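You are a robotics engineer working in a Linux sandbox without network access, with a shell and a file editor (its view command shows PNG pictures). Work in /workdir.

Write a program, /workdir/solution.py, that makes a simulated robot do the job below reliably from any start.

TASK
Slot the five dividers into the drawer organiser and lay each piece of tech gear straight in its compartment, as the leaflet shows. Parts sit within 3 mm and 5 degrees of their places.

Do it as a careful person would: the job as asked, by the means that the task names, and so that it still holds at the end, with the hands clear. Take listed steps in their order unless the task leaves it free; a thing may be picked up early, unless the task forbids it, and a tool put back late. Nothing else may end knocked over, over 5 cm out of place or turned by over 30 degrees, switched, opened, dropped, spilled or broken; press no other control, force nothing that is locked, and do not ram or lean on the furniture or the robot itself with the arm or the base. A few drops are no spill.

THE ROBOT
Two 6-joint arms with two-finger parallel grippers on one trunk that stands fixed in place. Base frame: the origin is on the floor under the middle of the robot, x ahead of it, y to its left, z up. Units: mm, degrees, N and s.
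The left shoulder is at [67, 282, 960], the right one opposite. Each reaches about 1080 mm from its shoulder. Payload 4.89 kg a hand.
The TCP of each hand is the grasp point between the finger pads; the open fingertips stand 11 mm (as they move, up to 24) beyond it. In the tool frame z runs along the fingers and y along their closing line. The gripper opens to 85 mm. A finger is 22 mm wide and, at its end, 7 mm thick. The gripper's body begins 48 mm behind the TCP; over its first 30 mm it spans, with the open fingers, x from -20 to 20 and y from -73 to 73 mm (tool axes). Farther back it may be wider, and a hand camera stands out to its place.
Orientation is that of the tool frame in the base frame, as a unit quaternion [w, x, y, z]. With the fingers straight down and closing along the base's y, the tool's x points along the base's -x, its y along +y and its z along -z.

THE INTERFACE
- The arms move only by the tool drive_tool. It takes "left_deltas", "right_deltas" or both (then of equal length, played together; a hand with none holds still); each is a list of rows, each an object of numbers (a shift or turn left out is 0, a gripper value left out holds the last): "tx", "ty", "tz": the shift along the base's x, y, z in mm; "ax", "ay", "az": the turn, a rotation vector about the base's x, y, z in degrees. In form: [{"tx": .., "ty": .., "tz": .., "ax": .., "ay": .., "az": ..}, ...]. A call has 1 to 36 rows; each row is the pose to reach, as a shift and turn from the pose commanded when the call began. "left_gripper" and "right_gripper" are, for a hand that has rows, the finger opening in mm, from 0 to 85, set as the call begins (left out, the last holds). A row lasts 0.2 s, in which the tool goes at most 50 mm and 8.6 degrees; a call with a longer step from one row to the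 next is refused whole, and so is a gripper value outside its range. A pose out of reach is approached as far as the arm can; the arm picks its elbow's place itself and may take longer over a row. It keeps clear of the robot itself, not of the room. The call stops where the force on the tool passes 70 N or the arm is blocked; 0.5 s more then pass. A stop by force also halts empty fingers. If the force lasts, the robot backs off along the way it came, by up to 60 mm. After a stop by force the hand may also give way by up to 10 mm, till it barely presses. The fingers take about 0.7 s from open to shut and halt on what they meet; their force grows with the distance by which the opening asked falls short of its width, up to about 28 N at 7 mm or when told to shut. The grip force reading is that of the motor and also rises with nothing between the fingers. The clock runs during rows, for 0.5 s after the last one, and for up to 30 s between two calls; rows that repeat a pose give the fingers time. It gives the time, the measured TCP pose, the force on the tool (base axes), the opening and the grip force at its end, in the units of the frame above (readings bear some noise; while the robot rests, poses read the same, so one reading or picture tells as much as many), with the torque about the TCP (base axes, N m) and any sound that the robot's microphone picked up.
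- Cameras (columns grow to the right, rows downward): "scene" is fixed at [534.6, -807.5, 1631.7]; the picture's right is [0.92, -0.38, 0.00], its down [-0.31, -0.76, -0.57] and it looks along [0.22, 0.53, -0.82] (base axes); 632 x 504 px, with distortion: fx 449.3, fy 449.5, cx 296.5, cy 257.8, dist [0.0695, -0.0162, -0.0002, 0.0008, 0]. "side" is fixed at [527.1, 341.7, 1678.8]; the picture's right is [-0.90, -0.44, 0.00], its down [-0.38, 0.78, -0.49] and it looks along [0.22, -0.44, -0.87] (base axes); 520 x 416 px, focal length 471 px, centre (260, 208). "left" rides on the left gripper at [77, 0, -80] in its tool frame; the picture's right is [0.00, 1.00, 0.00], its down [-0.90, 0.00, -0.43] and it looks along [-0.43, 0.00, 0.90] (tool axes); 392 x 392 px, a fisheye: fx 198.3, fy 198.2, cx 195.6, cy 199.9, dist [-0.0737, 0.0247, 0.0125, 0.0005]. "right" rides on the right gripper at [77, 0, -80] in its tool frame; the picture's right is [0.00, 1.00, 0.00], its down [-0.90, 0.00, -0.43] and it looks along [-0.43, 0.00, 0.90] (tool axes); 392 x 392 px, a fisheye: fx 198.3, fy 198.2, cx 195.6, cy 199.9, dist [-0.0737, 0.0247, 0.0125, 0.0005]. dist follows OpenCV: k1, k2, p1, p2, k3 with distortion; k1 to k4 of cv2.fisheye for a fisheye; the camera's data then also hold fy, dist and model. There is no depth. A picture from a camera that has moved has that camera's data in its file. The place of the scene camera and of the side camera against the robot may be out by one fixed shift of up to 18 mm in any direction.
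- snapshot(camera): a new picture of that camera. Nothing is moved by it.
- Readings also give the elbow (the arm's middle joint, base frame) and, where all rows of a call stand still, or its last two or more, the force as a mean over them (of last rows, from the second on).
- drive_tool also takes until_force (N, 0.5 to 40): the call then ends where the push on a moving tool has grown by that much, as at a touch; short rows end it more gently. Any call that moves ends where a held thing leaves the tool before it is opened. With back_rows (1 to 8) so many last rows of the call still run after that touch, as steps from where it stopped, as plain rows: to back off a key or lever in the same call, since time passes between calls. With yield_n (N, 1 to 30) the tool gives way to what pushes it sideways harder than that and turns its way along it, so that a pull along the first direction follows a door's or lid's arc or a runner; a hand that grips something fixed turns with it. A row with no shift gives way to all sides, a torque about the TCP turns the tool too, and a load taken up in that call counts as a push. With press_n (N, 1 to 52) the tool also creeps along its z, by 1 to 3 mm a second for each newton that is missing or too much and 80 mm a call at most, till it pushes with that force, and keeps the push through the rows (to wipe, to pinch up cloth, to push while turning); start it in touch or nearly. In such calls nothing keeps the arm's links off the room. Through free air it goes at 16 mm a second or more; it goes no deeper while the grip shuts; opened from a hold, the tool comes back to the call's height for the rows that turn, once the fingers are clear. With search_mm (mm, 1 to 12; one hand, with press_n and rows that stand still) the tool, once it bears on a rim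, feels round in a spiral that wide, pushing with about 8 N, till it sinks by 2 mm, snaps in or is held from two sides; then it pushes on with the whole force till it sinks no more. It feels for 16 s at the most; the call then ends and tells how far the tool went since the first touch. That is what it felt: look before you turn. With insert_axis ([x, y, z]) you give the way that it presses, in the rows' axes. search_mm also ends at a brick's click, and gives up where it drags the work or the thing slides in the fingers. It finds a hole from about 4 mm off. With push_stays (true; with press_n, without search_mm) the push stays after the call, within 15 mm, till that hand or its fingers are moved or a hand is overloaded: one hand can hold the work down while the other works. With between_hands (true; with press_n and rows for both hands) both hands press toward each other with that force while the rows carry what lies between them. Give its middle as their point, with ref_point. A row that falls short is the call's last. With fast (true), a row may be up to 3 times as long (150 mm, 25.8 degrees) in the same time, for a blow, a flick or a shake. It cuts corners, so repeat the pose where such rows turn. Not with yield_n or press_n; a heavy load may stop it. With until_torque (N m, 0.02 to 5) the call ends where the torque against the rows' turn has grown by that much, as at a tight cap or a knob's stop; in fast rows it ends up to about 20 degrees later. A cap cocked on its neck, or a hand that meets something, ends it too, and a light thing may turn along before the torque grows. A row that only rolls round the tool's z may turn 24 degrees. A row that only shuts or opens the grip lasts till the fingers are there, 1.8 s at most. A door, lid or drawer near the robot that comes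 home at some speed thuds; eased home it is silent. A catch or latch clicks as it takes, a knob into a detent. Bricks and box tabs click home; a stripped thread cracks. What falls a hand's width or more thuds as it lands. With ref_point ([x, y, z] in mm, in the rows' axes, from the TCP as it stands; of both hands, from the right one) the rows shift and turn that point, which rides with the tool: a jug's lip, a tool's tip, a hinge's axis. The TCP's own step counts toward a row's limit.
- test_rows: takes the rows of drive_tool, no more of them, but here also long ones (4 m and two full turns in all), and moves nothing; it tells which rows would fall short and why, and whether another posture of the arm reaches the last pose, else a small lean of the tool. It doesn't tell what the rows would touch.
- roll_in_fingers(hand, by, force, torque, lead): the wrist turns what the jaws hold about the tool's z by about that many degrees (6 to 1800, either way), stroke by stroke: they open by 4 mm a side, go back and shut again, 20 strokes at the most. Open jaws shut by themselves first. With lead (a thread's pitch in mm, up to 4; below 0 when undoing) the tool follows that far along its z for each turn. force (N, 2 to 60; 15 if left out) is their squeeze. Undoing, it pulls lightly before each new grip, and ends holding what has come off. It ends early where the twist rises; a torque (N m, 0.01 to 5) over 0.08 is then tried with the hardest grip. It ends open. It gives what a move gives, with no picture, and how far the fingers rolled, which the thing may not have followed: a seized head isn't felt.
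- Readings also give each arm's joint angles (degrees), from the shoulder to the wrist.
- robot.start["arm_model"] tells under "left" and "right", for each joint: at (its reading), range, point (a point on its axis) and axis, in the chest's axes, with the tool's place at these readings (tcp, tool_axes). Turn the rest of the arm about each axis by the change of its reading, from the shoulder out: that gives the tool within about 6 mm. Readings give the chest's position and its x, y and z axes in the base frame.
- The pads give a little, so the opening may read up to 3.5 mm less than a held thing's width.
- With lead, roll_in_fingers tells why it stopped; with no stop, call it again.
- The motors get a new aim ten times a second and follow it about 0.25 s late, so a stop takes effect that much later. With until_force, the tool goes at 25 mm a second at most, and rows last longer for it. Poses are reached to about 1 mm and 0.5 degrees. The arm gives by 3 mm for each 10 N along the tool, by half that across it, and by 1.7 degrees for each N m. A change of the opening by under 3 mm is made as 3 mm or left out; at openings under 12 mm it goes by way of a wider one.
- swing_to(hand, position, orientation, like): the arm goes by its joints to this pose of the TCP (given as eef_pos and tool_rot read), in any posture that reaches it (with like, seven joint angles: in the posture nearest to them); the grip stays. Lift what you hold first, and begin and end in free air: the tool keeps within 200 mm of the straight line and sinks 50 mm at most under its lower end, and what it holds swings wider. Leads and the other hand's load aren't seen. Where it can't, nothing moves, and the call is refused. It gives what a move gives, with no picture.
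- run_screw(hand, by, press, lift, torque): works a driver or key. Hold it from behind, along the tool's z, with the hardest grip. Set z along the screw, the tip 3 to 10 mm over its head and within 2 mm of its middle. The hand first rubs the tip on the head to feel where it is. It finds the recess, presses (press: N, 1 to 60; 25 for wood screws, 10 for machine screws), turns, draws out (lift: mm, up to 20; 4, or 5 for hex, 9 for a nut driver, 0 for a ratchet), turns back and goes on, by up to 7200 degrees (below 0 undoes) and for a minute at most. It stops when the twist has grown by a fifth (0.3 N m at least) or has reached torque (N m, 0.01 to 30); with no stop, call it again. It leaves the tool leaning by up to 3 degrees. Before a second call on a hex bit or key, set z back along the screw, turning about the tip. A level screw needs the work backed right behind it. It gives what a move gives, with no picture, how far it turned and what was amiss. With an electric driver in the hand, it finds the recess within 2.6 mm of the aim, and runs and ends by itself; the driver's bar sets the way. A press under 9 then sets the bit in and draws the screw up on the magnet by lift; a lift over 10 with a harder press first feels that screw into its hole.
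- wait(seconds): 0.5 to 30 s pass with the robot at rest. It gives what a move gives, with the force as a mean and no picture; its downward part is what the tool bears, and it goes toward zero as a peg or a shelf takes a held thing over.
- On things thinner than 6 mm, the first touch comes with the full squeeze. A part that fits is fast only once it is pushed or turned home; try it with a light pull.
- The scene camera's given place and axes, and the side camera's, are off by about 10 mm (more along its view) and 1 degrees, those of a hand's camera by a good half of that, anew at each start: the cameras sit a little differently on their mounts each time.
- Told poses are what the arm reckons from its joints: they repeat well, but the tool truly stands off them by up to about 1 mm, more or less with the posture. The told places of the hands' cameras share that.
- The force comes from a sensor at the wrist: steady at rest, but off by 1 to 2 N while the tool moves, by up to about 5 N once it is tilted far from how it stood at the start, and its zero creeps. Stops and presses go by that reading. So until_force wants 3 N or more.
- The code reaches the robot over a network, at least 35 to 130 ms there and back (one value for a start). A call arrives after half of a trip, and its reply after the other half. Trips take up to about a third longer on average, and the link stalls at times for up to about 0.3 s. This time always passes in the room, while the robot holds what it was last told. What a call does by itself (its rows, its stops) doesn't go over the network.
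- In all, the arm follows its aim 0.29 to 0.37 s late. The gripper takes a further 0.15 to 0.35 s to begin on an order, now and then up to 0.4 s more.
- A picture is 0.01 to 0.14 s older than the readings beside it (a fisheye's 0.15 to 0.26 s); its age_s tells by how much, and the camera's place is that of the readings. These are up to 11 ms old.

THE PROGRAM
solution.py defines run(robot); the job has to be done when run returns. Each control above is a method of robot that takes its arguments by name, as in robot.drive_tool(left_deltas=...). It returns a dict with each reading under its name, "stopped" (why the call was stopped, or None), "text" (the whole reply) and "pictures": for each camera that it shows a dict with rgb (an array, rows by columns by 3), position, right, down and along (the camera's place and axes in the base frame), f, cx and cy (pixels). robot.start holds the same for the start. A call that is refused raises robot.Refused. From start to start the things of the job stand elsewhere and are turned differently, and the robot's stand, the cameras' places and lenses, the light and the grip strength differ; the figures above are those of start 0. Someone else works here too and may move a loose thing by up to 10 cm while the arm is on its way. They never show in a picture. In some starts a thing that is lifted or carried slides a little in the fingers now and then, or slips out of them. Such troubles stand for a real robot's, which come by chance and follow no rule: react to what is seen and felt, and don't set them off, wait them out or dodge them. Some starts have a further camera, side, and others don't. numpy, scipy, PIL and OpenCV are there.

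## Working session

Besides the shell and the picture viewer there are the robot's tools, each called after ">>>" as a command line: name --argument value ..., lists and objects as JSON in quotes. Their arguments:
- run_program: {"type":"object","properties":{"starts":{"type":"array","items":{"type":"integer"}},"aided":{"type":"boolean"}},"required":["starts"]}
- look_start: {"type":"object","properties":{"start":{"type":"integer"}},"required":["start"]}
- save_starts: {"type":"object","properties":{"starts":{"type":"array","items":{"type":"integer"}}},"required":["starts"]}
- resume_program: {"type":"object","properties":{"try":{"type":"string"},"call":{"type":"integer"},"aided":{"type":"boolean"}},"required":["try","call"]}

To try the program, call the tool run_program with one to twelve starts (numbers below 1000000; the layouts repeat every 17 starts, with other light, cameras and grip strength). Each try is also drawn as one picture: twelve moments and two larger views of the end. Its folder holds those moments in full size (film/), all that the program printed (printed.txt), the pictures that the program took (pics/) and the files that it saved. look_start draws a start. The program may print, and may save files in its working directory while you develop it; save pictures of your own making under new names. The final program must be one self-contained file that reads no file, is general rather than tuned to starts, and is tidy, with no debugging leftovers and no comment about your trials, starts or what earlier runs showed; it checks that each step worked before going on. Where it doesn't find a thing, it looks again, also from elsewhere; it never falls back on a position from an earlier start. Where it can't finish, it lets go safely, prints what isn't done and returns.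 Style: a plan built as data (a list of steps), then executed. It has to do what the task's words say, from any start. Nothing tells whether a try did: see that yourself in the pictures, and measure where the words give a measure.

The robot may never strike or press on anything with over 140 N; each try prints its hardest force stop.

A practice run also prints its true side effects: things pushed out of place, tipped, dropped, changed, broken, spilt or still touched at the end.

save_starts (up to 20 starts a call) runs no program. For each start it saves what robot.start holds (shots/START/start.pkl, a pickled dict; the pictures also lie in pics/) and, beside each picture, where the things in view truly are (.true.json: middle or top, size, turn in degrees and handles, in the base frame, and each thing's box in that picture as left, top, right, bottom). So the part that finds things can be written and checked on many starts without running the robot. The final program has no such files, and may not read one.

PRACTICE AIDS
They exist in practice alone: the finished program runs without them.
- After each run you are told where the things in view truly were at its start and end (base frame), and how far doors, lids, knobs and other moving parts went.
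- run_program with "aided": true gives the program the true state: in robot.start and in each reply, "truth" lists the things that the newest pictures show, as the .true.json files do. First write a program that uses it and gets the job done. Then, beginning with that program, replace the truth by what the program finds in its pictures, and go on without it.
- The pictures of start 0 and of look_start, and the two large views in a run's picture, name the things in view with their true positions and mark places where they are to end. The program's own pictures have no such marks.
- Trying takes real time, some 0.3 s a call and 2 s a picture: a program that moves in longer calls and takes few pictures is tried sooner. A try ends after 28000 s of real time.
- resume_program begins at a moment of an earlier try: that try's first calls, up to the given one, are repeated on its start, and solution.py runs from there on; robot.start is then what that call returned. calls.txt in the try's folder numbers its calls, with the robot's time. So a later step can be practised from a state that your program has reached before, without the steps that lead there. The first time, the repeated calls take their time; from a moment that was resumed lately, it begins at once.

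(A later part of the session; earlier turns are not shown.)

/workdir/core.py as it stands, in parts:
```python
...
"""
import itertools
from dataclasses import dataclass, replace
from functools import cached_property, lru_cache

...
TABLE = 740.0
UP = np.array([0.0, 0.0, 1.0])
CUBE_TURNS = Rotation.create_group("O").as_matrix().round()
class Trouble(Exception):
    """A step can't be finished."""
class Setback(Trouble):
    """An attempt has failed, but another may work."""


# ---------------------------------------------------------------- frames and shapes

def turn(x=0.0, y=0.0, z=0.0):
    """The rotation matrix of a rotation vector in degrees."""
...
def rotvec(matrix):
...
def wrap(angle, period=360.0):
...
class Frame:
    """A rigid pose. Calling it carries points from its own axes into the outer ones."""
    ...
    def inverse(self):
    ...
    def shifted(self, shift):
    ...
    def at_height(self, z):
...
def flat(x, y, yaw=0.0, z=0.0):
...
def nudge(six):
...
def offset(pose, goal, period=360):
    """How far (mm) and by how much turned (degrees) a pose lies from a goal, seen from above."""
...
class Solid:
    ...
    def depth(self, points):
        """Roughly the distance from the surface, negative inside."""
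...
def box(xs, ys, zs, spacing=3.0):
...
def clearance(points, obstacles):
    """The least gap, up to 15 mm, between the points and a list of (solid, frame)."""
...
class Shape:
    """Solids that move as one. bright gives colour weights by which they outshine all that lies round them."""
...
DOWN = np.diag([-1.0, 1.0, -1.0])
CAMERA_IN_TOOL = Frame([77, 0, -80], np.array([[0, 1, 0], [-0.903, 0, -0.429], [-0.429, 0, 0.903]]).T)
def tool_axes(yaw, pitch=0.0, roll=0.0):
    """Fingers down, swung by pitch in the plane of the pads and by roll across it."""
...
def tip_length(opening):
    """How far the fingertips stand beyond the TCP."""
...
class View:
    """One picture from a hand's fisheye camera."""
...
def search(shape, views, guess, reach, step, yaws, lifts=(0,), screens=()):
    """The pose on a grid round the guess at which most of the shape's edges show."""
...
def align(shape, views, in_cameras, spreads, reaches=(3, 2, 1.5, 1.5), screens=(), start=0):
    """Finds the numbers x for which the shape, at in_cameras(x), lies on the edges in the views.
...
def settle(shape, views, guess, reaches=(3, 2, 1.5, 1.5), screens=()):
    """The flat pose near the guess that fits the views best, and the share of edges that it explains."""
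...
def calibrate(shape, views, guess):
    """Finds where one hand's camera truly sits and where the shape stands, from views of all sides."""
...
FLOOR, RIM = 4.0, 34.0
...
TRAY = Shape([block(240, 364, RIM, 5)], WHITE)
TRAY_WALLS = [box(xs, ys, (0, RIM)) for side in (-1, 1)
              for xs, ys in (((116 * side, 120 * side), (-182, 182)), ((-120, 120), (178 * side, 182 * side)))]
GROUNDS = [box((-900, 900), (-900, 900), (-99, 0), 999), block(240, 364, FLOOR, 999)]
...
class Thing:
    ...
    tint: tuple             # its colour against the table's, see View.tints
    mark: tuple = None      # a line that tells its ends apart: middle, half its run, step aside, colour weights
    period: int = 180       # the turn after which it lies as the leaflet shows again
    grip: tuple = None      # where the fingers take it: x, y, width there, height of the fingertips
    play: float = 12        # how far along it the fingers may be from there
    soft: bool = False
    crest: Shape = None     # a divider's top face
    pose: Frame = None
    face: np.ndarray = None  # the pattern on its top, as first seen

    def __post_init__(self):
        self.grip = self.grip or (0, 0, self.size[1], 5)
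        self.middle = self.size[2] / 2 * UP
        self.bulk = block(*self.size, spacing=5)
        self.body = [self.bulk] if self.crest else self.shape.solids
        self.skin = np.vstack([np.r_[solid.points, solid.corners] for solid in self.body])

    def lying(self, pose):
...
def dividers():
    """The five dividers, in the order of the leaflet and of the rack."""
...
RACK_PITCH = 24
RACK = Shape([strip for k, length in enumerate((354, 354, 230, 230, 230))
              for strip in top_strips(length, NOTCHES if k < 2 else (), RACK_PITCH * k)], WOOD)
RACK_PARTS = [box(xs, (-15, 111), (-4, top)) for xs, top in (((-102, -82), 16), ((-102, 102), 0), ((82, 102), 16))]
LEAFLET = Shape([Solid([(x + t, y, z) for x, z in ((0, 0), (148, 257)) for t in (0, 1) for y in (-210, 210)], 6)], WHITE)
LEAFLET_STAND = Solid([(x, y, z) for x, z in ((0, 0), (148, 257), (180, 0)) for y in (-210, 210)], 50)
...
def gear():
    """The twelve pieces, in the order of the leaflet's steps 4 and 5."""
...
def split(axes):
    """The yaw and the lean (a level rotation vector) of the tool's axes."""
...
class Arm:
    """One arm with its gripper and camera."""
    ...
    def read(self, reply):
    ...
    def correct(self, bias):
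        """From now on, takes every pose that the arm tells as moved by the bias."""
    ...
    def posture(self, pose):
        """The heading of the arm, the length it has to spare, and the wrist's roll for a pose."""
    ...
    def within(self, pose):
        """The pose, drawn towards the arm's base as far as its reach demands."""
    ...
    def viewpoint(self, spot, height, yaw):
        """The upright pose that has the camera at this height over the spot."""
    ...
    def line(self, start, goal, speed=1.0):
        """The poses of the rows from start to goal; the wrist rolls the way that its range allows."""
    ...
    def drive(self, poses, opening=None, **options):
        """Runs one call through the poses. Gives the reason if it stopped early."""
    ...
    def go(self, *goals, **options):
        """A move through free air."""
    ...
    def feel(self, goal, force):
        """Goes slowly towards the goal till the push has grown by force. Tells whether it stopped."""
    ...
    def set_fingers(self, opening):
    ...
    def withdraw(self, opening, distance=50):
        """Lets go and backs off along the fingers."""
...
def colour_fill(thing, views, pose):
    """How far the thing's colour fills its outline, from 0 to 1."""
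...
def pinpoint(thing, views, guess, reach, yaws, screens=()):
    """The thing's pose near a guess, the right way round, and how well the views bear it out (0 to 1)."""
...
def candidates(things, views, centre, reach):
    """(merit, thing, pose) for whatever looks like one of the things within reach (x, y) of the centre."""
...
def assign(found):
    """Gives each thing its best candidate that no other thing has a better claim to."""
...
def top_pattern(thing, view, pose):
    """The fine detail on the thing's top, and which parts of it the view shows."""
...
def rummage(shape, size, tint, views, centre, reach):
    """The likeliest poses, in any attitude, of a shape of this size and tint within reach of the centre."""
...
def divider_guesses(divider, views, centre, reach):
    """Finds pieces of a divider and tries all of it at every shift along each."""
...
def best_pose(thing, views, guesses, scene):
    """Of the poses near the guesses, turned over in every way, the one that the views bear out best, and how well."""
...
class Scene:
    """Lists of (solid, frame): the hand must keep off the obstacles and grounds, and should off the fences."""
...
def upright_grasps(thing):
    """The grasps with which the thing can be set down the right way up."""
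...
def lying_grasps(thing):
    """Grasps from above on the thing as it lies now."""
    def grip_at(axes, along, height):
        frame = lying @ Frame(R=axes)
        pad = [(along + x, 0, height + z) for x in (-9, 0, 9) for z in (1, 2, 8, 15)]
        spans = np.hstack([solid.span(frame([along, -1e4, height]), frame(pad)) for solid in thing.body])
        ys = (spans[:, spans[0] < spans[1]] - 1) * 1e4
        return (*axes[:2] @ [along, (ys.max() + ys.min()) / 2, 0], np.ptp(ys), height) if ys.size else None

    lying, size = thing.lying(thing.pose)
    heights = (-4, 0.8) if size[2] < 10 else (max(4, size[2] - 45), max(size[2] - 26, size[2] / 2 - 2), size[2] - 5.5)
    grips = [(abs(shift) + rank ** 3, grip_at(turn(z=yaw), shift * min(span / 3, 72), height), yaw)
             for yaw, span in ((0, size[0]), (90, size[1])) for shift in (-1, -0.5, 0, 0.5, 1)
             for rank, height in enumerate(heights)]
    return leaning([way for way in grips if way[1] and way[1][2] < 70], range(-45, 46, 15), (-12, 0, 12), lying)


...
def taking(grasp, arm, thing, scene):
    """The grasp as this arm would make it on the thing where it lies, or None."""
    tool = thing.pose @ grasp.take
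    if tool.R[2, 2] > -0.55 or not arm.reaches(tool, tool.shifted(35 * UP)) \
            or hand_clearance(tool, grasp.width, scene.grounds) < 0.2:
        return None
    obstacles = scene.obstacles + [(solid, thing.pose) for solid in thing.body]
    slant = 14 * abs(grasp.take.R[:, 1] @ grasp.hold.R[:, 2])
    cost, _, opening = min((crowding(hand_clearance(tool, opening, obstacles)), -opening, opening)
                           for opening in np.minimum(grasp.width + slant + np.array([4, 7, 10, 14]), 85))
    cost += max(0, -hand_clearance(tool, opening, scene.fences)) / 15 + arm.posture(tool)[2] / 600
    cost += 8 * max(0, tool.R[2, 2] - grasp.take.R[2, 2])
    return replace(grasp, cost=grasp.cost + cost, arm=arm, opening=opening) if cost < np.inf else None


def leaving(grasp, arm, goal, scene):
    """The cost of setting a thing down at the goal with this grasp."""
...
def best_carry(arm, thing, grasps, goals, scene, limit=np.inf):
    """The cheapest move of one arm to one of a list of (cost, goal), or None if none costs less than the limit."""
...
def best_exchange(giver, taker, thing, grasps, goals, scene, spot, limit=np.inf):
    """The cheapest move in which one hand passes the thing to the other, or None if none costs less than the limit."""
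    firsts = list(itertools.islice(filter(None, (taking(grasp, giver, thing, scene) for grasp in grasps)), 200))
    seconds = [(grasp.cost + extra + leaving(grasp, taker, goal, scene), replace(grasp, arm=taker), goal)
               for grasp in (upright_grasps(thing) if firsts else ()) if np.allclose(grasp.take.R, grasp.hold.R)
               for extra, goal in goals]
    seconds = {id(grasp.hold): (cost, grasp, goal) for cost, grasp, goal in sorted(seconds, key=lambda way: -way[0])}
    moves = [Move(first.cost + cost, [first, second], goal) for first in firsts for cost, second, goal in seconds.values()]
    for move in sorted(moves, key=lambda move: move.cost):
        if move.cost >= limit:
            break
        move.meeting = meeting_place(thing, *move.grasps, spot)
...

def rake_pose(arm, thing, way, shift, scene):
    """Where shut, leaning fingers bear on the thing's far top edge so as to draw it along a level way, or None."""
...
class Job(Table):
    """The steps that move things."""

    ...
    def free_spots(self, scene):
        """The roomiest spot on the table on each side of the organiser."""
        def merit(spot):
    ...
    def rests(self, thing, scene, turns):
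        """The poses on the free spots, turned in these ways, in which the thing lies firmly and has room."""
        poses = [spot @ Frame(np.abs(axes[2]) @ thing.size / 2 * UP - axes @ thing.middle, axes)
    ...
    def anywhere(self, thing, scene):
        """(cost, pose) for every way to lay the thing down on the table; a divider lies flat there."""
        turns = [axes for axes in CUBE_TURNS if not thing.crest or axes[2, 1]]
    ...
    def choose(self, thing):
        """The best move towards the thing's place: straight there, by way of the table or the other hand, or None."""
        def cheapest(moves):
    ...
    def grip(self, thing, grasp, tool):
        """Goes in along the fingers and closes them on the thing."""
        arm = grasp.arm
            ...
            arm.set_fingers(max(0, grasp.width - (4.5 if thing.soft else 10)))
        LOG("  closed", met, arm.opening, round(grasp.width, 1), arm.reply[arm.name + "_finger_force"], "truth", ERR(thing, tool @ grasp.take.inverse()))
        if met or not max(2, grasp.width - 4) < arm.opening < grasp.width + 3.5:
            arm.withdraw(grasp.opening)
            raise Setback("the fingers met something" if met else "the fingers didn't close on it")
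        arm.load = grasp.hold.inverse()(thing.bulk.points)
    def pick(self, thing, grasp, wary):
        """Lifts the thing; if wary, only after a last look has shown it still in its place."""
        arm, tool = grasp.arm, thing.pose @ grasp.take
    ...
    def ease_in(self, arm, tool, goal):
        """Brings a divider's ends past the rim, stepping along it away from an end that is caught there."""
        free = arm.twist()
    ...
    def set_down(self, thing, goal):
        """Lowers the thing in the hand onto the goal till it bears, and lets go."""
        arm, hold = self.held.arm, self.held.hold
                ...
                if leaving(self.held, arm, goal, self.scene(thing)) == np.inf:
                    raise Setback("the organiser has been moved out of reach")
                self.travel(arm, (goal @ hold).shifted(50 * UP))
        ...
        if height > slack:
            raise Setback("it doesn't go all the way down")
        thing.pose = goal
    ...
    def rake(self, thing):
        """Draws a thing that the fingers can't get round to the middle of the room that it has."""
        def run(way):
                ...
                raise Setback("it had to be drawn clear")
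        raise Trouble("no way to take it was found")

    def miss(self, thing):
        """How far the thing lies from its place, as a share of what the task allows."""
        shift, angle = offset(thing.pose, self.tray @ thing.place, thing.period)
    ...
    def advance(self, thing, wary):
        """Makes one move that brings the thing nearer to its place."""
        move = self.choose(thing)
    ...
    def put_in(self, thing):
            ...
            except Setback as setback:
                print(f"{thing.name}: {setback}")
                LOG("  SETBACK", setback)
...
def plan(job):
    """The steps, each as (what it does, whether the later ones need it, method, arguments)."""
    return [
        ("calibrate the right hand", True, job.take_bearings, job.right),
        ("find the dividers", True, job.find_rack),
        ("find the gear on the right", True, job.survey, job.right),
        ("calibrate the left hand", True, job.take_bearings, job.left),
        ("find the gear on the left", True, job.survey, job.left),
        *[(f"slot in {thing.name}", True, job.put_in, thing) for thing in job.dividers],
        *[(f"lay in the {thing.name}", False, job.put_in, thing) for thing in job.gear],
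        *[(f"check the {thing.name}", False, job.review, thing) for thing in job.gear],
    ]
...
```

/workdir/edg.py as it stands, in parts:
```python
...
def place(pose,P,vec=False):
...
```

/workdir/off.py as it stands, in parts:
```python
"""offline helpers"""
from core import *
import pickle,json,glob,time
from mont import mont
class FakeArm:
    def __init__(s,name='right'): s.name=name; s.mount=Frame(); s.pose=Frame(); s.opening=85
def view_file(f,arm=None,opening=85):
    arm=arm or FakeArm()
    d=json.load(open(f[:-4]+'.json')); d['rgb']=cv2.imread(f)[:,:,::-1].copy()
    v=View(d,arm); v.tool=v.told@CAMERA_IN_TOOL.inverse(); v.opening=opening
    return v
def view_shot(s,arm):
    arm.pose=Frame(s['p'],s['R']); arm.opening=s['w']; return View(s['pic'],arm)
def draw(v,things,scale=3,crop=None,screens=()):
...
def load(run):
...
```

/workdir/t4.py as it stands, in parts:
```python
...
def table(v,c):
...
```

```bash
cd /workdir && python - <<'E'
p='parts/f_grasps.py'; s=open(p).read()
s=s.replace("heights = (-4, 0.8)","heights = (-5, 0.8)")
s=s.replace("replace(grasp, arm=taker), goal)","replace(grasp, arm=taker, opening=min(grasp.width + 20, 85)), goal)")
s=s.replace("""    cost += 8 * max(0, tool.R[2, 2] - grasp.take.R[2, 2])
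""","""    cost += 8 * max(0, tool.R[2, 2] - grasp.take.R[2, 2])
    cost += 3 * sum(np.linalg.norm(tool.p - other.p) < 6 and abs(tool.R[:, 1] @ other.R[:, 1]) > 0.99 for other in thing.failures)
""")
open(p,'w').write(s)
p='parts/c_things.py'; s=open(p).read()
s=s.replace("""    face: np.ndarray = None  # the pattern on its top, as first seen
""","""    last: np.ndarray = None  # where to look first for it while its pose isn't known
    face: np.ndarray = None  # the pattern on its top, as first seen
    failures: tuple = ()    # the tool's poses at which it couldn't be taken
""")
open(p,'w').write(s)
p='parts/a_geometry.py'; s=open(p).read()
s=s.replace('''    """An attempt has failed, but another may work."""
''','''    """An attempt has failed, but another may work."""


class Moved(Setback):
    """A thing seems to have left its place while the hand came."""
''')
s=s.replace("import itertools\n","import itertools\nfrom contextlib import suppress\n")
open(p,'w').write(s)
E
cat > parts/g_job.py <<'E'

# ---------------------------------------------------------------- what is where

CRUISE = 56         # the hand and its load travel at least this high over the table

# A view is (x, y, height, yaw) of the camera, in some frame on the table.
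TRAY_VIEWS = [(0, 0, 320, -75), (-60, 0, 330, 0), (0, 0, 320, 75)]
CALIBRATION_VIEWS = [(20, 0, 250, -150), TRAY_VIEWS[0], (0, -110, 230, 0), (-20, 110, 230, 0), *TRAY_VIEWS[1:], (20, 0, 250, 150)]
RACK_VIEWS = [(160, -40, 230, 150), (110, 60, 230, 0), (130, -120, 200, 0)]
SURVEY_VIEWS = [(0, 330, 290, 90), (160, 330, 290, 90), (60, 330, 290, 0)]
SECOND_SURVEY_VIEWS = [(-40, 280, 240, 0), (-20, 430, 240, 0), (130, 420, 240, 60), (190, 290, 240, 120)]
HUNT_VIEWS = [(-20, 90, 225, -90), (0, 0, 260, 0), (-90, 0, 225, 0), (-20, -90, 225, 90), (50, 0, 225, 120)]


class Table:
    """What is known of the things on the table, and the steps that find it out."""

    def __init__(self, robot):
        self.right, self.left = self.arms = Arm(robot, "right"), Arm(robot, "left")
        self.dividers, self.gear = dividers(), gear()
        self.tray = self.rack = self.leaflet = self.busy = None
        self.sightings = []

    def known(self, but=None):
        return [thing for thing in self.dividers + self.gear if thing.pose and thing is not but]

    def in_tray(self, pose):
        return TRAY.solids[0].depth(self.tray.inverse()(pose.p) * [1, 1, 0]) < 0.1

    def scene(self, but):
        """All that is in the way of a hand that moves one thing. Nothing is known of the table beyond the gear."""
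        fixed = ((TRAY_WALLS, self.tray), (RACK_PARTS, self.rack), ([LEAFLET_STAND], self.leaflet))
        edge = min([thing.pose.p[1] for thing in self.known()] + [self.tray.p[1] - 400])
        return Scene([(solid, frame) for solids, frame in fixed for solid in solids]
                     + [(thing.bulk, thing.pose) for thing in self.known(but)],
                     [(solid, self.tray) for solid in GROUNDS] + [(RACK_PARTS[1], self.rack)],
                     [(box((0, 2000), (-300, -60), (0, 130), 1000), flat(0, edge, 0, TABLE))])

    def discount(self, views, but):
        for view in views:
            view.discount([(Shape(TRAY_WALLS), self.tray), (Shape(RACK_PARTS), self.rack)]
                          + [(thing.shape, thing.pose) for thing in self.known(but)])

    # ---- getting about

    def use(self, arm):
        """Parks the other arm, so that this one has the table to itself."""
        if self.busy is not arm:
            self.park(self.left if arm is self.right else self.right)
            self.busy = arm

    def park(self, arm):
        self.travel(arm, Frame([500, arm.side * 500, TABLE + 250], tool_axes(0)), 120)

    def travel(self, arm, goal, height=CRUISE, **options):
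        """Rises, crosses the table, round the leaflet if need be, and comes down to the goal."""
        def raised(pose):
            return arm.within(pose.shifted(max(0, top - pose(outline)[:, 2].min()) * UP))

        top = max([TABLE + height] + [thing.pose(thing.skin)[:, 2].max() + 10 for thing in self.known()])
        outline, speed = arm.outline(), 1 if arm.load is None else 0.7
        route = [raised(arm.aim), raised(goal)]
        leaflet = [(LEAFLET_STAND, self.leaflet)] if self.leaflet else []
        if any(clearance(pose(outline), leaflet) < 12 for pose in arm.line(*route)[:-1]):
            lane = self.leaflet.p[0] - 200
            route[1:1] = [pose.shifted([min(0, lane - pose.p[0]), 0, 0]) for pose in route]
        crossing = [raised(pose) for start, end in zip(route, route[1:]) for pose in arm.line(start, end, 0.99 * speed)]
        arm.go(route[0], route[0], *crossing, route[-1], goal, **options)

    def views(self, arm, origin, places):
        """The pictures from a list of views, or from as near to them as the arm gets."""
        self.use(arm)
        views = []
        for x, y, height, yaw in places:
            spot, yaw = origin([x, y, 0]), origin.yaw + yaw
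            heading = arm.posture(arm.viewpoint(spot, height, yaw))[0]
            pose = arm.viewpoint(spot, height, heading + np.clip(wrap(yaw - heading), -160, 160))
            self.travel(arm, pose, opening=85 if arm.load is None else None)
            views.append(arm.look(self.tray))
        return views

    # ---- finding the organiser and the rack

    def find_tray(self, arm):
        """Roughly where the organiser stands."""
        origin = Frame(self.tray.p if self.tray else (730, -160, TABLE))
        for x, y in ((-50, 0), (-50, -100), (-50, 100), (-110, 0)):
            view, = self.views(arm, origin, [(x, y, 320, 0)])
            guess = search(TRAY, [view], origin @ flat(x + 50, y), (104, 168), 8, range(-24, 25, 3), range(-27, 28, 9))
            camera = view.camera.inverse()
            if align(TRAY, [view], lambda x: [camera @ guess @ nudge(x)], (9, 9, 9, 2, 2, 2), (6, 4, 3, 2))[1] > 0.65:
                return guess.at_height(origin.p[2])
        raise Trouble("the organiser wasn't found")

    def feel_floor(self, arm, tray):
        """The organiser's frame, at the height at which the shut fingers feel its floor."""
        over = Frame(tray([-50, 110 * arm.side, 90]), tool_axes(0))
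        arm.go(arm.within(over.shifted(70 * UP)), over, over.shifted(-35 * UP), opening=0)
        for _ in range(3):
            felt = arm.feel(over.shifted(-78 * UP), 4)
            level = arm.pose.p[2] - tip_length(0) - FLOOR
            if felt and abs(level - TABLE) < 4:
                arm.go(over, rest=0)
                return tray.at_height(level)
        raise Trouble("the organiser's floor wasn't felt")

    def take_bearings(self, arm):
        """Calibrates the hand's camera on the organiser's rim, and makes both arms agree on where that stands."""
        for _ in range(3):
            TAG("calibrate")
            guess = self.feel_floor(arm, self.find_tray(arm))
            heading = arm.posture(Frame(guess.p, DOWN))[0]
            views = self.views(arm, guess, [(x, y + 30 * arm.side, z, heading + yaw) for x, y, z, yaw in CALIBRATION_VIEWS])
            mount, tray, share = calibrate(TRAY, views, guess)
            LOG(arm.name, mount.p.round(2), rotvec(mount.R).round(2), tray.p.round(2), round(tray.yaw, 2), share)
            if share > 0.8:
                arm.mount, self.tray = mount, self.tray or tray
                if offset(tray, self.tray)[0] < 5:
                    return arm.correct(self.tray @ tray.inverse())
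                self.follow_tray(self.right)
        raise Trouble(f"the {arm.name} camera couldn't be calibrated")

    def follow_tray(self, arm):
        """Finds the organiser anew, and gives the motion that it and all in it have made."""
        TAG("tray")
        guess = self.find_tray(arm)
        views = self.views(arm, guess, TRAY_VIEWS)
        tray, share = settle(TRAY, views, search(TRAY, views, guess, 30, 3, range(-4, 5)), (4, 3, 2, 1.5, 1.5))
        LOG("  TRAY", (self.tray.inverse() @ tray).p.round(1), round((self.tray.inverse() @ tray).yaw, 2), round(share, 2))
        if share < 0.6:
            raise Setback("the organiser wasn't seen clearly")
        motion = tray @ self.tray.inverse()
        for thing in self.known():
            if self.in_tray(thing.pose):
                thing.pose = motion @ thing.pose
        self.tray = tray
        return motion

    def tray_in(self, views):
        """Where the views show the organiser, or None if that isn't where it was."""
        tray, share = settle(TRAY, views, self.tray, (4, 3, 2, 1.5))
        LOG("  tray", (self.tray.inverse() @ tray).p.round(1), round((self.tray.inverse() @ tray).yaw, 2), round(share, 2))
        shift, angle = offset(tray, self.tray)
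        return tray if share > 0.6 and shift < 2.5 and angle < 0.8 else None

    def find_rack(self):
        """Finds the dividers in their rack, and the leaflet behind it."""
        TAG("rack")
        views = []
        for aside in (0, -80, 80):
            origin = self.tray @ flat(-abs(aside) / 2, aside)
            views += self.views(self.right, origin, RACK_VIEWS)
            guess = search(RACK, views, origin @ flat(160, 0, -90, FLOOR), (32 + abs(aside), 130), 4, range(-12, 13, 2))
            self.rack, share = settle(RACK, views, guess, (4, 3, 2, 1.5))
            LOG("rack", self.rack.p.round(1), round(self.rack.yaw, 2), share)
            if share > 0.75:
                break
        else:
            raise Trouble("the rack wasn't found")
        for k, divider in enumerate(self.dividers):
            divider.pose = self.rack @ flat(0, RACK_PITCH * k)
        screens = [(divider.bulk, divider.pose) for divider in self.dividers]
        guess = search(LEAFLET, views, flat(990, self.tray.p[1], 0, self.tray.p[2]), (40, 150), 5, (-3, 0, 3), screens=screens)
        self.leaflet, share = settle(LEAFLET, views, guess, (6, 4, 3, 2), screens)
        LOG("leaflet", self.leaflet.p.round(1), round(self.leaflet.yaw, 2), share)

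    # ---- finding the loose things

    def survey(self, arm, places):
        """Looks on the arm's side of the organiser for the gear, unless all is found."""
        if not all(thing.pose for thing in self.gear):
            TAG("survey")
            views = self.views(arm, self.tray, [(x, y * arm.side, z, yaw * arm.side) for x, y, z, yaw in places])
            self.sightings += candidates(self.gear, views, self.tray([110, arm.side * 370, 0]), (270, 210))
            poses = assign(self.sightings)
            for thing in self.gear:
                thing.pose, thing.last = poses.get(thing), self.tray.p
            LOG("survey", [thing.name for thing in self.gear if not thing.pose], [ERR(thing, thing.pose, 3) for thing in poses])

    def sight(self, thing, grasp):
        """Looks straight down on a piece of gear that stands on the table."""
        TAG("top " + thing.name)
        arm, before = grasp.arm, thing.pose
        yaw, heading = split((before @ grasp.take).R)[0], arm.posture(before @ grasp.take)[0]
        if np.linalg.norm((arm.viewpoint(before.p, 170, yaw) @ CAMERA_IN_TOOL).p[:2] - before.p[:2]) > 15:
            yaw = heading + np.copysign(140, wrap(yaw - heading))
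        view, = self.views(arm, Frame(before.p), [(0, 0, 170, yaw)])
        pose, belief = pinpoint(thing, [view], before, 12, range(-9, 10, 3))
        LOG("  sight", (before.inverse() @ pose).p.round(1), round((before.inverse() @ pose).yaw, 1), round(belief, 2), round(colour_fill(thing, [view], pose), 2), "truth", ERR(thing, pose))
        NOTE(pose=(pose.p, pose.R))
        if belief < 0.45:
            raise Setback("it isn't where it was")
        thing.pose = pose
        if thing.face is None:
            thing.face = np.multiply(*top_pattern(thing, view, pose))

    def inspect(self, thing, arm):
        """Measures how a thing lies in the organiser, against the rim in the same pictures."""
        aside = 45 * bool(thing.crest)
        for _ in range(2):
            TAG("check " + thing.name)
            origin = thing.pose if thing.crest else flat(*thing.pose.p[:2], -20 * arm.side, thing.pose.p[2])
            views = self.views(arm, origin, [(0, -side * aside, 175, side * 85) for side in (-1, 1)])
            tray = self.tray_in(views)
            if tray:
                break
            self.follow_tray(arm)
        guess = (tray or self.tray) @ self.tray.inverse() @ thing.pose
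        if thing.crest:
            pose, belief = settle(thing.crest, views, guess, (3, 2, 1.5))
        else:
            pose, belief = pinpoint(thing, views, guess, 6, (-4, 0, 4), self.scene(thing).obstacles)
        NOTE(pose=(guess.p, guess.R))
        pose = thing.pose @ guess.inverse() @ pose
        LOG("  check", (self.tray @ thing.place).inverse()(pose.p).round(1), round(wrap(pose.yaw - (self.tray @ thing.place).yaw, thing.period), 1), round(belief, 2), "truth", MISS(thing))
        if belief < 0.45:
            raise Setback("it doesn't lie as it was put")
        thing.pose = pose

    def hunt(self, thing):
        """Finds a thing in whatever attitude it lies, looking first where it was last."""
        spots = [self.tray([x, y, 0]) for x in (-30, 170) for y in range(-450, 451, 180)]
        for spot in [np.r_[thing.last[:2], self.tray.p[2]], *sorted(spots, key=lambda spot: np.linalg.norm(spot - thing.last))]:
            arm = min(self.arms, key=lambda arm: np.linalg.norm(arm.base - spot))
            TAG("lost " + thing.name)
            views = self.views(arm, Frame([min(spot[0], self.leaflet.p[0] - 90), *spot[1:]]), HUNT_VIEWS)
            NOTE(at=(spot, np.eye(3)), world=[(t.name, t.pose.p, t.pose.R) for t in self.known()], rack=(self.rack.p, self.rack.R), leaflet=(self.leaflet.p, self.leaflet.R))
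            if np.linalg.norm(spot - self.tray.p) < 260 and not self.tray_in(views):
                self.follow_tray(arm)
            self.discount(views, thing)
            guesses = divider_guesses(thing, views, spot, 108) if thing.crest else \
                rummage(thing.shape, thing.size, thing.tint, views, spot, 108)
            pose, merit = best_pose(thing, views, guesses, self.scene(thing))
            LOG("  hunt", spot.round(), "->", self.tray.inverse()(pose(thing.middle)).round(1), pose.R[2].round(2), round(pose.yaw), "merit", round(merit, 2), "truth", ERR(thing, pose))
            if merit > 0.7:
                thing.pose = pose
                return
        raise Trouble("it wasn't found")
E
cat > parts/h_job.py <<'E'


# ---------------------------------------------------------------- the job

ATTEMPTS = 12


class Job(Table):
    """The steps that move things."""
    held = None     # the grasp by which the busy arm holds its load

    # ---- choosing the next move

    def free_spots(self, scene):
        """The roomiest spot on the table on each side of the organiser."""
        def merit(spot):
            return min(np.linalg.norm(edges - spot.p[:2], axis=1).min(), 110) - np.linalg.norm(spot.p - self.tray.p) / 20

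        edges = np.vstack([frame(solid.points)[:, :2] for solid, frame in scene.obstacles])
        return [max((flat(x, self.tray.p[1] + side * y, 0, self.tray.p[2]) for x in range(680, 861, 15) for y in range(240, 391, 15)), key=merit)
                for side in (-1, 1)]

    def rests(self, thing, scene, turns):
        """The poses on the free spots, turned in these ways, in which the thing lies firmly and has room."""
        poses = [spot @ Frame(np.abs(axes[2]) @ thing.size / 2 * UP - axes @ thing.middle, axes)
                 for spot in self.free_spots(scene) for axes in turns if np.abs(axes[2]) @ thing.size < 45]
        return [pose for pose in poses if clearance(pose(thing.skin), scene.obstacles) > 8]

    def anywhere(self, thing, scene):
        """(cost, pose) for every way to lay the thing down on the table; a divider lies flat there."""
        turns = [axes for axes in CUBE_TURNS if not thing.crest or axes[2, 1]]
        return sorted(((2 - 2 * pose.R[2, 2], pose) for pose in self.rests(thing, scene, turns)), key=lambda goal: goal[0])

    def choose(self, thing):
        """The best move towards the thing's place: straight there, by way of the table or the other hand, or None."""
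        def cheapest(moves):
            return min(filter(None, moves), key=lambda move: move.cost, default=None)

        def carry(thing, grasps, goals):
            return cheapest(best_carry(arm, thing, grasps, goals, scene) for arm in self.arms)

        scene, upright = self.scene(thing), upright_grasps(thing)
        home = [(0, self.tray @ thing.place @ flat(0, 0, yaw)) for yaw in range(0, 360, thing.period)]
        move, goals = carry(thing, upright, home), home
        if not thing.crest and (not move or move.cost > 4):
            rests = self.rests(thing, scene, [turn(z=yaw) for yaw in range(0, 360, 90)])
            onwards = [(carry(replace(thing, pose=pose), upright, home), pose) for pose in rests]
            goals = sorted(((onward.cost + 2.5, pose) for onward, pose in onwards if onward), key=lambda goal: goal[0])
            move = cheapest([move, carry(thing, upright, goals)])
        if move and (thing.upright or move.cost < 12):
            return move
        lying, spot = lying_grasps(thing), self.tray([0, 290, 0])
        exchanges = [best_exchange(giver, taker, thing, lying, goals, scene, spot) for giver, taker in (self.arms, self.arms[::-1])]
        return cheapest(exchanges) or move or carry(thing, lying, self.anywhere(thing, scene))

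    # ---- handling one thing

    def grip(self, thing, grasp, tool):
        """Goes in along the fingers and closes them on the thing."""
        arm = grasp.arm
        met = arm.feel(tool, 5) and arm.feel(tool, 5) and np.linalg.norm(arm.pose.p - tool.p) > 2
        if not met:
            arm.set_fingers(max(0, grasp.width - (4.5 if thing.soft else 10)))
        LOG("  closed", met, (arm.pose.p - tool.p).round(1), arm.opening, round(grasp.width, 1), arm.reply[arm.name + "_finger_force"])
        if met or not max(2, grasp.width - 4) < arm.opening < grasp.width + 3.5:
            thing.failures += (tool,)
            arm.withdraw(grasp.opening)
            raise Setback("the fingers met something" if met else "the fingers didn't close on it")
        arm.load, self.held = grasp.hold.inverse()(thing.bulk.points), grasp

    def pick(self, thing, grasp, wary):
        """Lifts the thing; if wary, only after a last look has shown it still in its place."""
        arm, tool = grasp.arm, thing.pose @ grasp.take
        self.use(arm)
        self.travel(arm, arm.within(tool @ Frame([0, 0, 45 / tool.R[2, 2]])), opening=grasp.opening, rest=4)
        if wary:
            TAG("hover " + thing.name)
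            pose, share = settle(thing.crest or thing.shape, [arm.look(self.tray)], thing.pose, (5, 4, 3, 2))
            LOG("  hover", (thing.pose.inverse() @ pose).p.round(1), round(offset(pose, thing.pose)[1], 1), round(share, 2))
            NOTE(pose=(thing.pose.p, thing.pose.R))
            if share < 0.45 or offset(pose, thing.pose)[0] > 5:
                raise Moved("it seems to have been moved")
        self.grip(thing, grasp, tool)
        thing.pose = None
        arm.go(arm.within(tool.shifted(30 * UP)), speed=0.3, rest=0)

    def hand_over(self, thing, move):
        first, second = move.grasps
        giver, taker, tool = first.arm, second.arm, move.meeting @ second.hold
        self.travel(giver, move.meeting @ first.hold, 100)
        try:
            self.travel(taker, tool @ Frame([0, 0, -160]), 120, opening=second.opening)
            taker.go(tool @ Frame([0, 0, -45]))
            self.grip(thing, second, tool)
        except Setback:
            taker.withdraw(second.opening, 110)
            self.park(taker)
            raise
        giver.withdraw(first.width + 20, 140)
        self.use(taker)

    def ease_in(self, arm, tool, goal):
        """Brings a divider's ends past the rim, stepping along it away from an end that is caught there."""
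        free = arm.twist()
        arm.go(tool.shifted(25 * UP), speed=0.1)
        for _ in range(10):
            twist = (arm.twist() - free) @ goal.R[:, 1]
            LOG("  twist", round(twist, 3))
            if abs(twist) < 0.06:
                break
            tool = tool.shifted(0.8 * np.sign(twist) * goal.R[:, 0])
            arm.go(tool.shifted(25 * UP))
        return tool

    def set_down(self, thing, goal):
        """Lowers the thing in the hand onto the goal till it bears, and lets go."""
        arm, hold, inside = self.busy, self.held.hold, self.in_tray(goal)
        self.travel(arm, (goal @ hold).shifted(50 * UP))
        TAG("over " + thing.name)
        if inside and not self.tray_in([arm.look(self.tray)]):
            goal = self.follow_tray(arm) @ goal
            if leaving(self.held, arm, goal, self.scene(thing)) == np.inf:
                raise Setback("the organiser has been moved out of reach")
            self.travel(arm, (goal @ hold).shifted(50 * UP))
        LOG("  over", inside and ERR(thing, arm.pose @ hold.inverse()))
        tool = goal @ hold
        arm.go(tool.shifted(36 * UP))
        if thing.crest and inside:
            tool = self.ease_in(arm, tool, goal)
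        for _ in range(2):
            arm.feel(tool.shifted(-5 * UP), 6 if thing.crest else 4)
            height = arm.pose.p[2] - tool.p[2]
            LOG("  down", (arm.pose.p - tool.p).round(1), arm.opening)
            if height < 2.5:
                break
        seated = height < (2.5 if thing.crest else 9)
        if seated or thing.crest or not inside:
            arm.withdraw(max(self.held.width, arm.opening) + 3.5)
        if not seated:
            raise Setback("it doesn't go all the way down")
        thing.pose, thing.last = goal if goal.R[2, 2] > 0.99 else None, goal.p

    def rake(self, thing):
        """Draws a thing that the fingers can't get round to the middle of the room that it has."""
        def run(way):
            return next((d for d in range(1, 60) if clearance(skin + d * way, scene.obstacles) < min(gap, 0) - 0.3), 60)

        scene, skin = self.scene(thing), thing.pose(thing.skin)
        gap, axes = clearance(skin, scene.obstacles), turn(z=(thing.pose @ thing.lying(thing.pose)[0]).yaw)
        shifts = [way * (run(way) - run(-way)) / 2 for way in (axes[:, 1], axes[:, 0])]
        for shift, arm in itertools.product(shifts, self.arms):
            tool = np.linalg.norm(shift) > 1.2 and rake_pose(arm, thing, shift, 0, scene)
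            if tool:
                LOG("  rake", arm.name, shift.round(1), tool.p.round(1))
                self.use(arm)
                self.travel(arm, tool.shifted(10 * UP), opening=0, rest=4)
                arm.feel(tool.shifted(-4 * UP), 3)
                arm.go(arm.aim.shifted(-1.2 * UP), rest=0)
                arm.go(arm.aim.shifted(shift), speed=0.05)
                arm.withdraw(0)
                thing.pose, thing.last = None, thing.pose.p
                return
        raise Trouble("no way to take it was found")

    def advance(self, thing, wary):
        """Makes one move that brings the thing nearer to its place."""
        move = self.choose(thing)
        standing = move and thing.upright and not self.in_tray(thing.pose)
        if standing and not thing.crest:
            self.sight(thing, move.grasps[0])
            move = self.choose(thing)
        if not move:
            return self.rake(thing)
        LOG(thing.name, [(g.arm.name, float(round(g.opening, 1)), np.round(np.hstack(split((pose @ g.take).R))).tolist(), g.take.p.round(1).tolist()) for g, pose in zip(move.grasps, (thing.pose, move.goal))], "cost", round(move.cost, 1), "to", self.tray.inverse()(move.goal.p).round(), move.goal.R[2].round(1))
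        self.pick(thing, move.grasps[0], wary and standing)
        if move.meeting:
            self.hand_over(thing, move)
        self.set_down(thing, move.goal)
        if self.in_tray(move.goal):
            self.inspect(thing, self.busy)

    def recover(self, thing):
        """After a setback: lays on the table what is still held, lifts the hand and forgets how the thing lies."""
        arm, scene = self.busy, self.scene(thing)
        if arm.load is not None:
            with suppress(Setback):
                costs = [(cost + leaving(self.held, arm, goal, scene), goal) for cost, goal in self.anywhere(thing, scene)]
                cost, goal = min(costs, key=lambda way: way[0], default=(np.inf, None))
                if cost < np.inf:
                    return self.set_down(thing, goal)
            self.let_go(arm)
        thing.pose, thing.last = None, thing.pose(thing.middle) if thing.pose else arm.pose.p
        arm.go(arm.within(arm.aim.at_height(max(arm.aim.p[2], TABLE + 140))))

    def let_go(self, arm):
        """Lowers what the hand holds till it bears on something, and lets go."""
        with suppress(Setback):
            if arm.load is not None:
                any(arm.feel(arm.aim.at_height(TABLE), 4) for _ in range(3))
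                arm.withdraw(arm.opening + 4)

    def miss(self, thing):
        """How far the thing lies from its place, as a share of what the task allows."""
        if not thing.pose or not thing.upright or abs(thing.pose.p[2] - self.tray.p[2] - FLOOR) > 1:
            return np.inf
        shift, angle = offset(thing.pose, self.tray @ thing.place, thing.period)
        return max(shift / 3, angle / 5)

    def put_in(self, thing, check=False):
        """Moves the thing till it is seen to lie in its place; with check, it is first looked at afresh."""
        wary, enough = True, 0.9 if check or thing.crest else 0.65
        for attempt in range(ATTEMPTS):
            try:
                if not thing.pose:
                    self.hunt(thing)
                elif check and attempt == 0 and self.in_tray(thing.pose):
                    self.inspect(thing, self.right)
                miss = self.miss(thing)
                if miss < enough:
                    return
                enough = min(enough + 0.1 * (miss < 2), 0.95)
                self.advance(thing, wary)
                wary = True
            except Setback as setback:
                print(f"{thing.name}: {setback}")
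                LOG("  SETBACK", setback)
                wary = not isinstance(setback, Moved)
                self.recover(thing)
        raise Trouble("too many attempts have failed")

    def stand_back(self):
        for arm in self.arms:
            self.let_go(arm)
            with suppress(Setback):
                self.park(arm)


def plan(job):
    """The steps, each as (what it does, whether the later ones need it, method, arguments)."""
    return [
        ("calibrate the right hand", True, job.take_bearings, job.right),
        ("find the dividers", True, job.find_rack),
        ("find the gear on the right", True, job.survey, job.right, SURVEY_VIEWS),
        ("calibrate the left hand", True, job.take_bearings, job.left),
        ("find the gear on the left", True, job.survey, job.left, SURVEY_VIEWS),
        *[("look again for missing gear", False, job.survey, arm, SECOND_SURVEY_VIEWS) for arm in job.arms[::-1]],
        *[(f"slot in {thing.name}", True, job.put_in, thing) for thing in job.dividers],
        *[(f"lay in the {thing.name}", False, job.put_in, thing) for thing in job.gear],
        *[(f"check the {thing.name}", False, job.put_in, thing, True) for thing in job.gear],
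    ]


def run(robot):
    job = Job(robot)
    for what, needed, step, *arguments in plan(job):
        try:
            step(*arguments)
        except (Trouble, robot.Refused) as trouble:
            print(f"Couldn't {what}: {trouble}")
            LOG("  GAVE UP", what, trouble)
            if needed:
                break
            job.stand_back()
    job.stand_back()
    undone = [thing.name for thing in job.dividers + job.gear if job.miss(thing) > 1]
    print("Not in place: " + ", ".join(undone) if undone else "All is in place.")
E
cat > devrun.py <<'E'
"""dev wrapper: logs, tags, view metadata, forced drops for testing the recovery"""
import core, pickle, numpy as np, traceback, time, json, os
np.set_printoptions(suppress=True, linewidth=200)
STATE=dict(tag='',t=0,truth=None,calls=0); SHOTS=[]
def LOG(*a,level=1): print(f"[{STATE['calls']}]",*a,file=open('log.txt' if level==1 else 'log2.txt','a'))
KEY={'green carton':'green','white carton':'white','mouse':'mouse','battery case':'orange','phone clamp':'clamp','card safe':'yellow','action camera':'camera','power bank':'purple','tripod':'tripod','microphone':'shotgun'}
def TRUE(thing,near):
    key=KEY.get(thing.name) or thing.name[:-2]
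    c=[t for t in STATE['truth'] or [] if key in t['name'] and (thing.name in KEY or thing.crest)]
    return min(c,key=lambda t:np.linalg.norm(t['centre']-near)) if c else None
def ERR(thing,pose,limit=None):
    c=pose([-3*(thing.name=='tripod'),0,thing.size[2]/2]); t=TRUE(thing,c)
    if not t: return None
    e=((t['centre']-c)@pose.R).round(1); y=core.wrap(t['yaw']-pose.yaw,thing.period if thing.name!='action camera' else 180)
    if limit: return f"{thing.name} {e} {y:.0f}" if np.abs(e).max()>limit or abs(y)>limit else 0
    return f"{e} {y:.0f}"+(f" tilt {t['tilt']} vs {np.degrees(np.arccos(np.clip(pose.R[2,2],-1,1))):.0f}" if t.get('tilt') else '')
def MISS(thing):
    o=[t for t in STATE['truth'] or [] if 'organiser' in t['name']]
    if not o: return None
    return ERR(thing,core.flat(*o[0]['centre'][:2],STATE['job'].tray.yaw,740)@thing.place)
def TAG(t): STATE['tag']=t
def NOTE(**k): SHOTS[-1].update(k)
core.LOG,core.TAG,core.NOTE,core.ERR,core.MISS=LOG,TAG,NOTE,ERR,MISS
class Spy:
    def __init__(s,r): s.r=r; s.start=r.start; s.Refused=r.Refused; STATE['truth']=r.start.get('truth')
    def __getattr__(s,n):
        f=getattr(s.r,n)
        def g(*a,**k):
            rep=f(*a,**k); STATE['calls']+=1; STATE['t']=rep.get('t',STATE['t'])
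            if rep.get('truth'): STATE['truth']=rep['truth']
            if n=='snapshot': STATE['pic']=rep['pictures'][k['camera']]; STATE['ptruth']=rep.get('truth')
            if rep.get('stopped') and "row's line" not in rep['stopped']: LOG('   STOP',rep['stopped'][:200])
            for l in rep.get('text','').split('\n'):
                if any(w in l.lower() for w in ('sound','heard','short')) and 'divider' not in l: LOG('   TEXT',l[:200])
            return rep
        return g
_look=core.Arm.look
def look(a,tray):
    v=_look(a,tray)
    SHOTS.append(dict(hand=a.name,tag=STATE['tag'],call=STATE['calls'],pic=STATE['pic'],p=a.pose.p,R=a.pose.R,w=a.opening,truth=STATE['ptruth'],mount=(a.mount.p,a.mount.R),bias=(a.bias.p,a.bias.R),tray=(tray.p,tray.R) if tray else None))
    return v
core.Arm.look=look
_init=core.Table.__init__
def init(job,robot): _init(job,robot); STATE['job']=job
core.Table.__init__=init
CFG=json.load(open('/workdir/chaos.json')) if os.path.exists('/workdir/chaos.json') else {}
RNG=np.random.default_rng()
_set_down=core.Job.set_down
def set_down(job,thing,goal):
    """test only: lets go of the thing somewhere on the way"""
    n=STATE.setdefault('drops',{}); grasp=job.held; arm=grasp.arm
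    if n.get(thing.name,0)<CFG.get('each',1) and RNG.random()<CFG.get('dividers' if thing.crest else 'gear',0):
        n[thing.name]=n.get(thing.name,0)+1
        end=(goal@grasp.hold).shifted(52*core.UP); start=arm.aim.at_height(end.p[2]); rows=arm.line(start,end,.7)
        k=int(len(rows)*min(1.0,RNG.uniform(CFG.get('from',0.15),CFG.get('to',1.1)))); k=max(k,1)
        job.travel(arm,rows[k-1]); LOG('  CHAOS drop at',k,'of',len(rows))
        arm.load=None
        arm.drive(rows[k:k+2]+[rows[min(k+1,len(rows)-1)]]*5,min(85,grasp.width+22))
        raise core.Setback('it slipped out of the fingers')
    return _set_down(job,thing,goal)
core.Job.set_down=set_down
def run(robot,main=None):
    t=time.process_time()
    try: (main or core.run)(Spy(robot))
    except Exception: print(traceback.format_exc()); LOG(traceback.format_exc())
    LOG('end, cpu',round(time.process_time()-t),'pictures',len(SHOTS),'t',STATE['t'])
    pickle.dump(SHOTS,open('shots.pkl','wb'))
E
python - <<'E'
p='/workdir/off.py'; s=open(p).read()
s=s.replace("s.opening=85\n","s.opening=85; s.bias=Frame(); s.tray=None\n",1)
s=s.replace("v=View(d,arm);","v=View(d,arm,arm.tray);").replace("arm.opening=s['w']; return View(s['pic'],arm)","arm.opening=s['w']; arm.bias=Frame(*s.get('bias',())); v=View(s['pic'],arm,arm.tray); v.arm=arm; return v")
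s=s.replace("from core import *\n","from core import *\nimport core\ncore.LOG=lambda *a,**k: None\n",1)
open(p,'w').write(s)
E
printf "import sys; sys.path.insert(0,'/workdir')\nfrom devrun import run\n" > solution.py
sh build.sh && python -c "import devrun" && (time python t5.py 008_start1 009_start7 009_start14)
```

```text
008_start1 18 green [0.62] white [0.73, 0.56] mouse[1.21, 0.56] batter[1.42, 0.8] charge[0.9, 0.73]@669,172,156 phone [0.81] card s[1.21, 0.79] earbud[1.0]@630,-665,30 action[0.87, 0.6] power [1.08] tripod[1.33] microp[1.35]
009_start7 18 green [1.27] white [1.38, 0.68] mouse[1.17, 0.56] batter[1.13, 0.76] charge[1.36, 0.73]@690,64,-32 phone [0.81] card s[1.46, 0.87] earbud[0.96]@950,-483,173 action[0.83, 0.82] ERR3,2 power [1.11] tripod[1.3] microp[1.31]
009_start14 17 green [1.27] white [1.46, 0.58] mouse[1.31] batter[1.41, 0.83] charge[1.37, 0.64]@774,170,-134 phone [0.93] card s[1.43, 0.82] earbud[1.25]@930,-580,12 action[1.13, 0.76] power [1.24] tripod[1.35] microp[1.34, 0.57]
real	0m53.516s
user	0m52.703s
sys	0m0.437s
```

>>> run_program --starts '[0,9]' --aided true

```text
start 0: the program ran to its end; ended at 2239 s after 836 calls; force stops 0; side effects: none; picture: runs/018_start0/film.png
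truly, at the start (base frame, mm): drawer organiser middle [729.0, -209.0, 757.0], turned -91.0 degrees; long divider middle [890.0, -210.0, 758.0], turned -90.0 degrees; long divider middle [914.0, -210.0, 758.0], turned -90.0 degrees; short divider middle [938.0, -210.0, 758.0], turned -90.0 degrees; short divider middle [962.0, -210.0, 758.0], turned -90.0 degrees; short divider middle [986.0, -210.0, 758.0], turned -90.0 degrees; pink travel mouse middle [749.0, -468.0, 755.0], turned 4.0 degrees; green clip microphone carton middle [760.0, 78.0, 757.0], turned -46.0 degrees; purple power bank middle [744.0, 203.0, 752.0], turned -162.0 degrees; mini shotgun microphone middle [932.0, -468.0, 757.0], turned 94.0 degrees; white watch strap carton middle [645.0, 199.0, 752.0], turned -70.0 degrees; folded red tripod middle [1032.0, -502.0, 753.0], turned -104.0 degrees; blue phone clamp middle [883.0, 87.0, 756.0], turned 15.0 degrees; orange battery case middle [759.0, -686.0, 750.0], turned -71.0 degrees; grey action camera middle [862.0, -471.0, 761.0], turned 38.0 degrees; yellow card safe middle [991.0, 112.0, 750.0], turned -132.0 degrees
truly, at the end (base frame, mm): drawer organiser middle [729.0, -216.0, 757.0], turned -93.0 degrees; long divider middle [697.0, -215.0, 758.0], turned -93.0 degrees; long divider middle [761.0, -218.0, 758.0], turned -93.0 degrees; short divider middle [732.0, -152.0, 758.0], turned 177.0 degrees; short divider middle [730.0, -217.0, 758.0], turned -2.0 degrees; short divider middle [726.0, -282.0, 758.0], turned -3.0 degrees; pink travel mouse middle [659.0, -92.0, 759.0], turned -93.0 degrees; green clip microphone carton middle [812.0, -97.0, 761.0], turned -92.0 degrees; purple power bank middle [800.0, -342.0, 756.0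], turned -93.0 degrees; mini shotgun microphone middle [649.0, -334.0, 762.0], turned -92.0 degrees; white watch strap carton middle [734.0, -95.0, 756.0], turned -92.0 degrees; folded red tripod middle [724.0, -335.0, 757.0], turned -92.0 degrees; blue phone clamp middle [657.0, -182.0, 760.0], turned -2.0 degrees; orange battery case middle [806.0, -188.0, 754.0], turned -2.0 degrees; grey action camera middle [653.0, -245.0, 765.0], turned -2.0 degrees; yellow card safe middle [802.0, -252.0, 754.0], turned 178.0 degrees
short divider 1: it slipped out of the fingers
short divider 2: it seems to have been moved
short divider 3: it doesn't go all the way down
short divider 3: it doesn't go all the way down
green carton: the fingers met something
green carton: the fingers met something
green carton: the fingers met something
mouse: it slipped out of the fingers
phone clamp: the fingers met something
phone clamp: the fingers met something
power bank: the fingers met something
power bank: the fingers met something
All is in place.

start 9: the program ran to its end; ended at 771 s after 330 calls; force stops 0; side effects: none; picture: runs/018_start9/film.png
truly, at the start (base frame, mm): drawer organiser middle [736.0, -110.0, 757.0], turned -90.0 degrees; long divider middle [883.0, -113.0, 758.0], turned -88.0 degrees; long divider middle [907.0, -112.0, 758.0], turned -88.0 degrees; short divider middle [931.0, -112.0, 758.0], turned -88.0 degrees; short divider middle [955.0, -111.0, 758.0], turned -88.0 degrees; short divider middle [979.0, -110.0, 758.0], turned -88.0 degrees; pink travel mouse middle [625.0, -412.0, 755.0], turned 96.0 degrees; green clip microphone carton middle [695.0, 145.0, 757.0], turned 22.0 degrees; purple power bank middle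 [872.0, 145.0, 752.0], turned 88.0 degrees; mini shotgun microphone middle [970.0, -404.0, 757.0], turned -10.0 degrees; white watch strap carton middle [725.0, 282.0, 752.0], turned -17.0 degrees; folded red tripod middle [926.0, -542.0, 753.0], turned 170.0 degrees; blue phone clamp middle [797.0, 132.0, 756.0], turned -9.0 degrees; orange battery case middle [719.0, -378.0, 750.0], turned -33.0 degrees; grey action camera middle [840.0, -358.0, 761.0], turned -23.0 degrees; yellow card safe middle [952.0, 221.0, 750.0], turned -37.0 degrees
truly, at the end (base frame, mm): drawer organiser middle [799.0, -258.0, 786.0], turned -120.0 degrees; long divider middle [771.0, -242.0, 779.0], turned -120.0 degrees; long divider middle [825.0, -272.0, 794.0], turned -120.0 degrees; short divider middle [830.0, -201.0, 786.0], turned 150.0 degrees; short divider middle [798.0, -257.0, 786.0], turned 150.0 degrees; short divider middle [714.0, -268.0, 787.0], turned -105.0 degrees; pink travel mouse middle [591.0, -523.0, 755.0], turned 147.0 degrees; green clip microphone carton middle [695.0, 145.0, 757.0], turned 22.0 degrees; purple power bank middle [872.0, 145.0, 752.0], turned 88.0 degrees; mini shotgun microphone middle [970.0, -404.0, 757.0], turned -10.0 degrees; white watch strap carton middle [725.0, 282.0, 752.0], turned -17.0 degrees; folded red tripod middle [926.0, -542.0, 753.0], turned 170.0 degrees; blue phone clamp middle [797.0, 132.0, 756.0], turned -9.0 degrees; orange battery case middle [719.0, -378.0, 750.0], turned -33.0 degrees; grey action camera middle [840.0, -361.0, 761.0], turned -23.0 degrees; yellow card safe middle [952.0, 221.0, 750.0], turned -37.0 degrees
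short divider 3: it doesn't go all the way down
short divider 3: it doesn't go all the way down
short divider 3: the organiser wasn't seen clearly
Couldn't slot in short divider 3: the organiser wasn't found
Not in place: short divider 3, green carton, white carton, mouse, battery case, charger, phone clamp, card safe, earbud case, action camera, power bank, tripod, microphone
```

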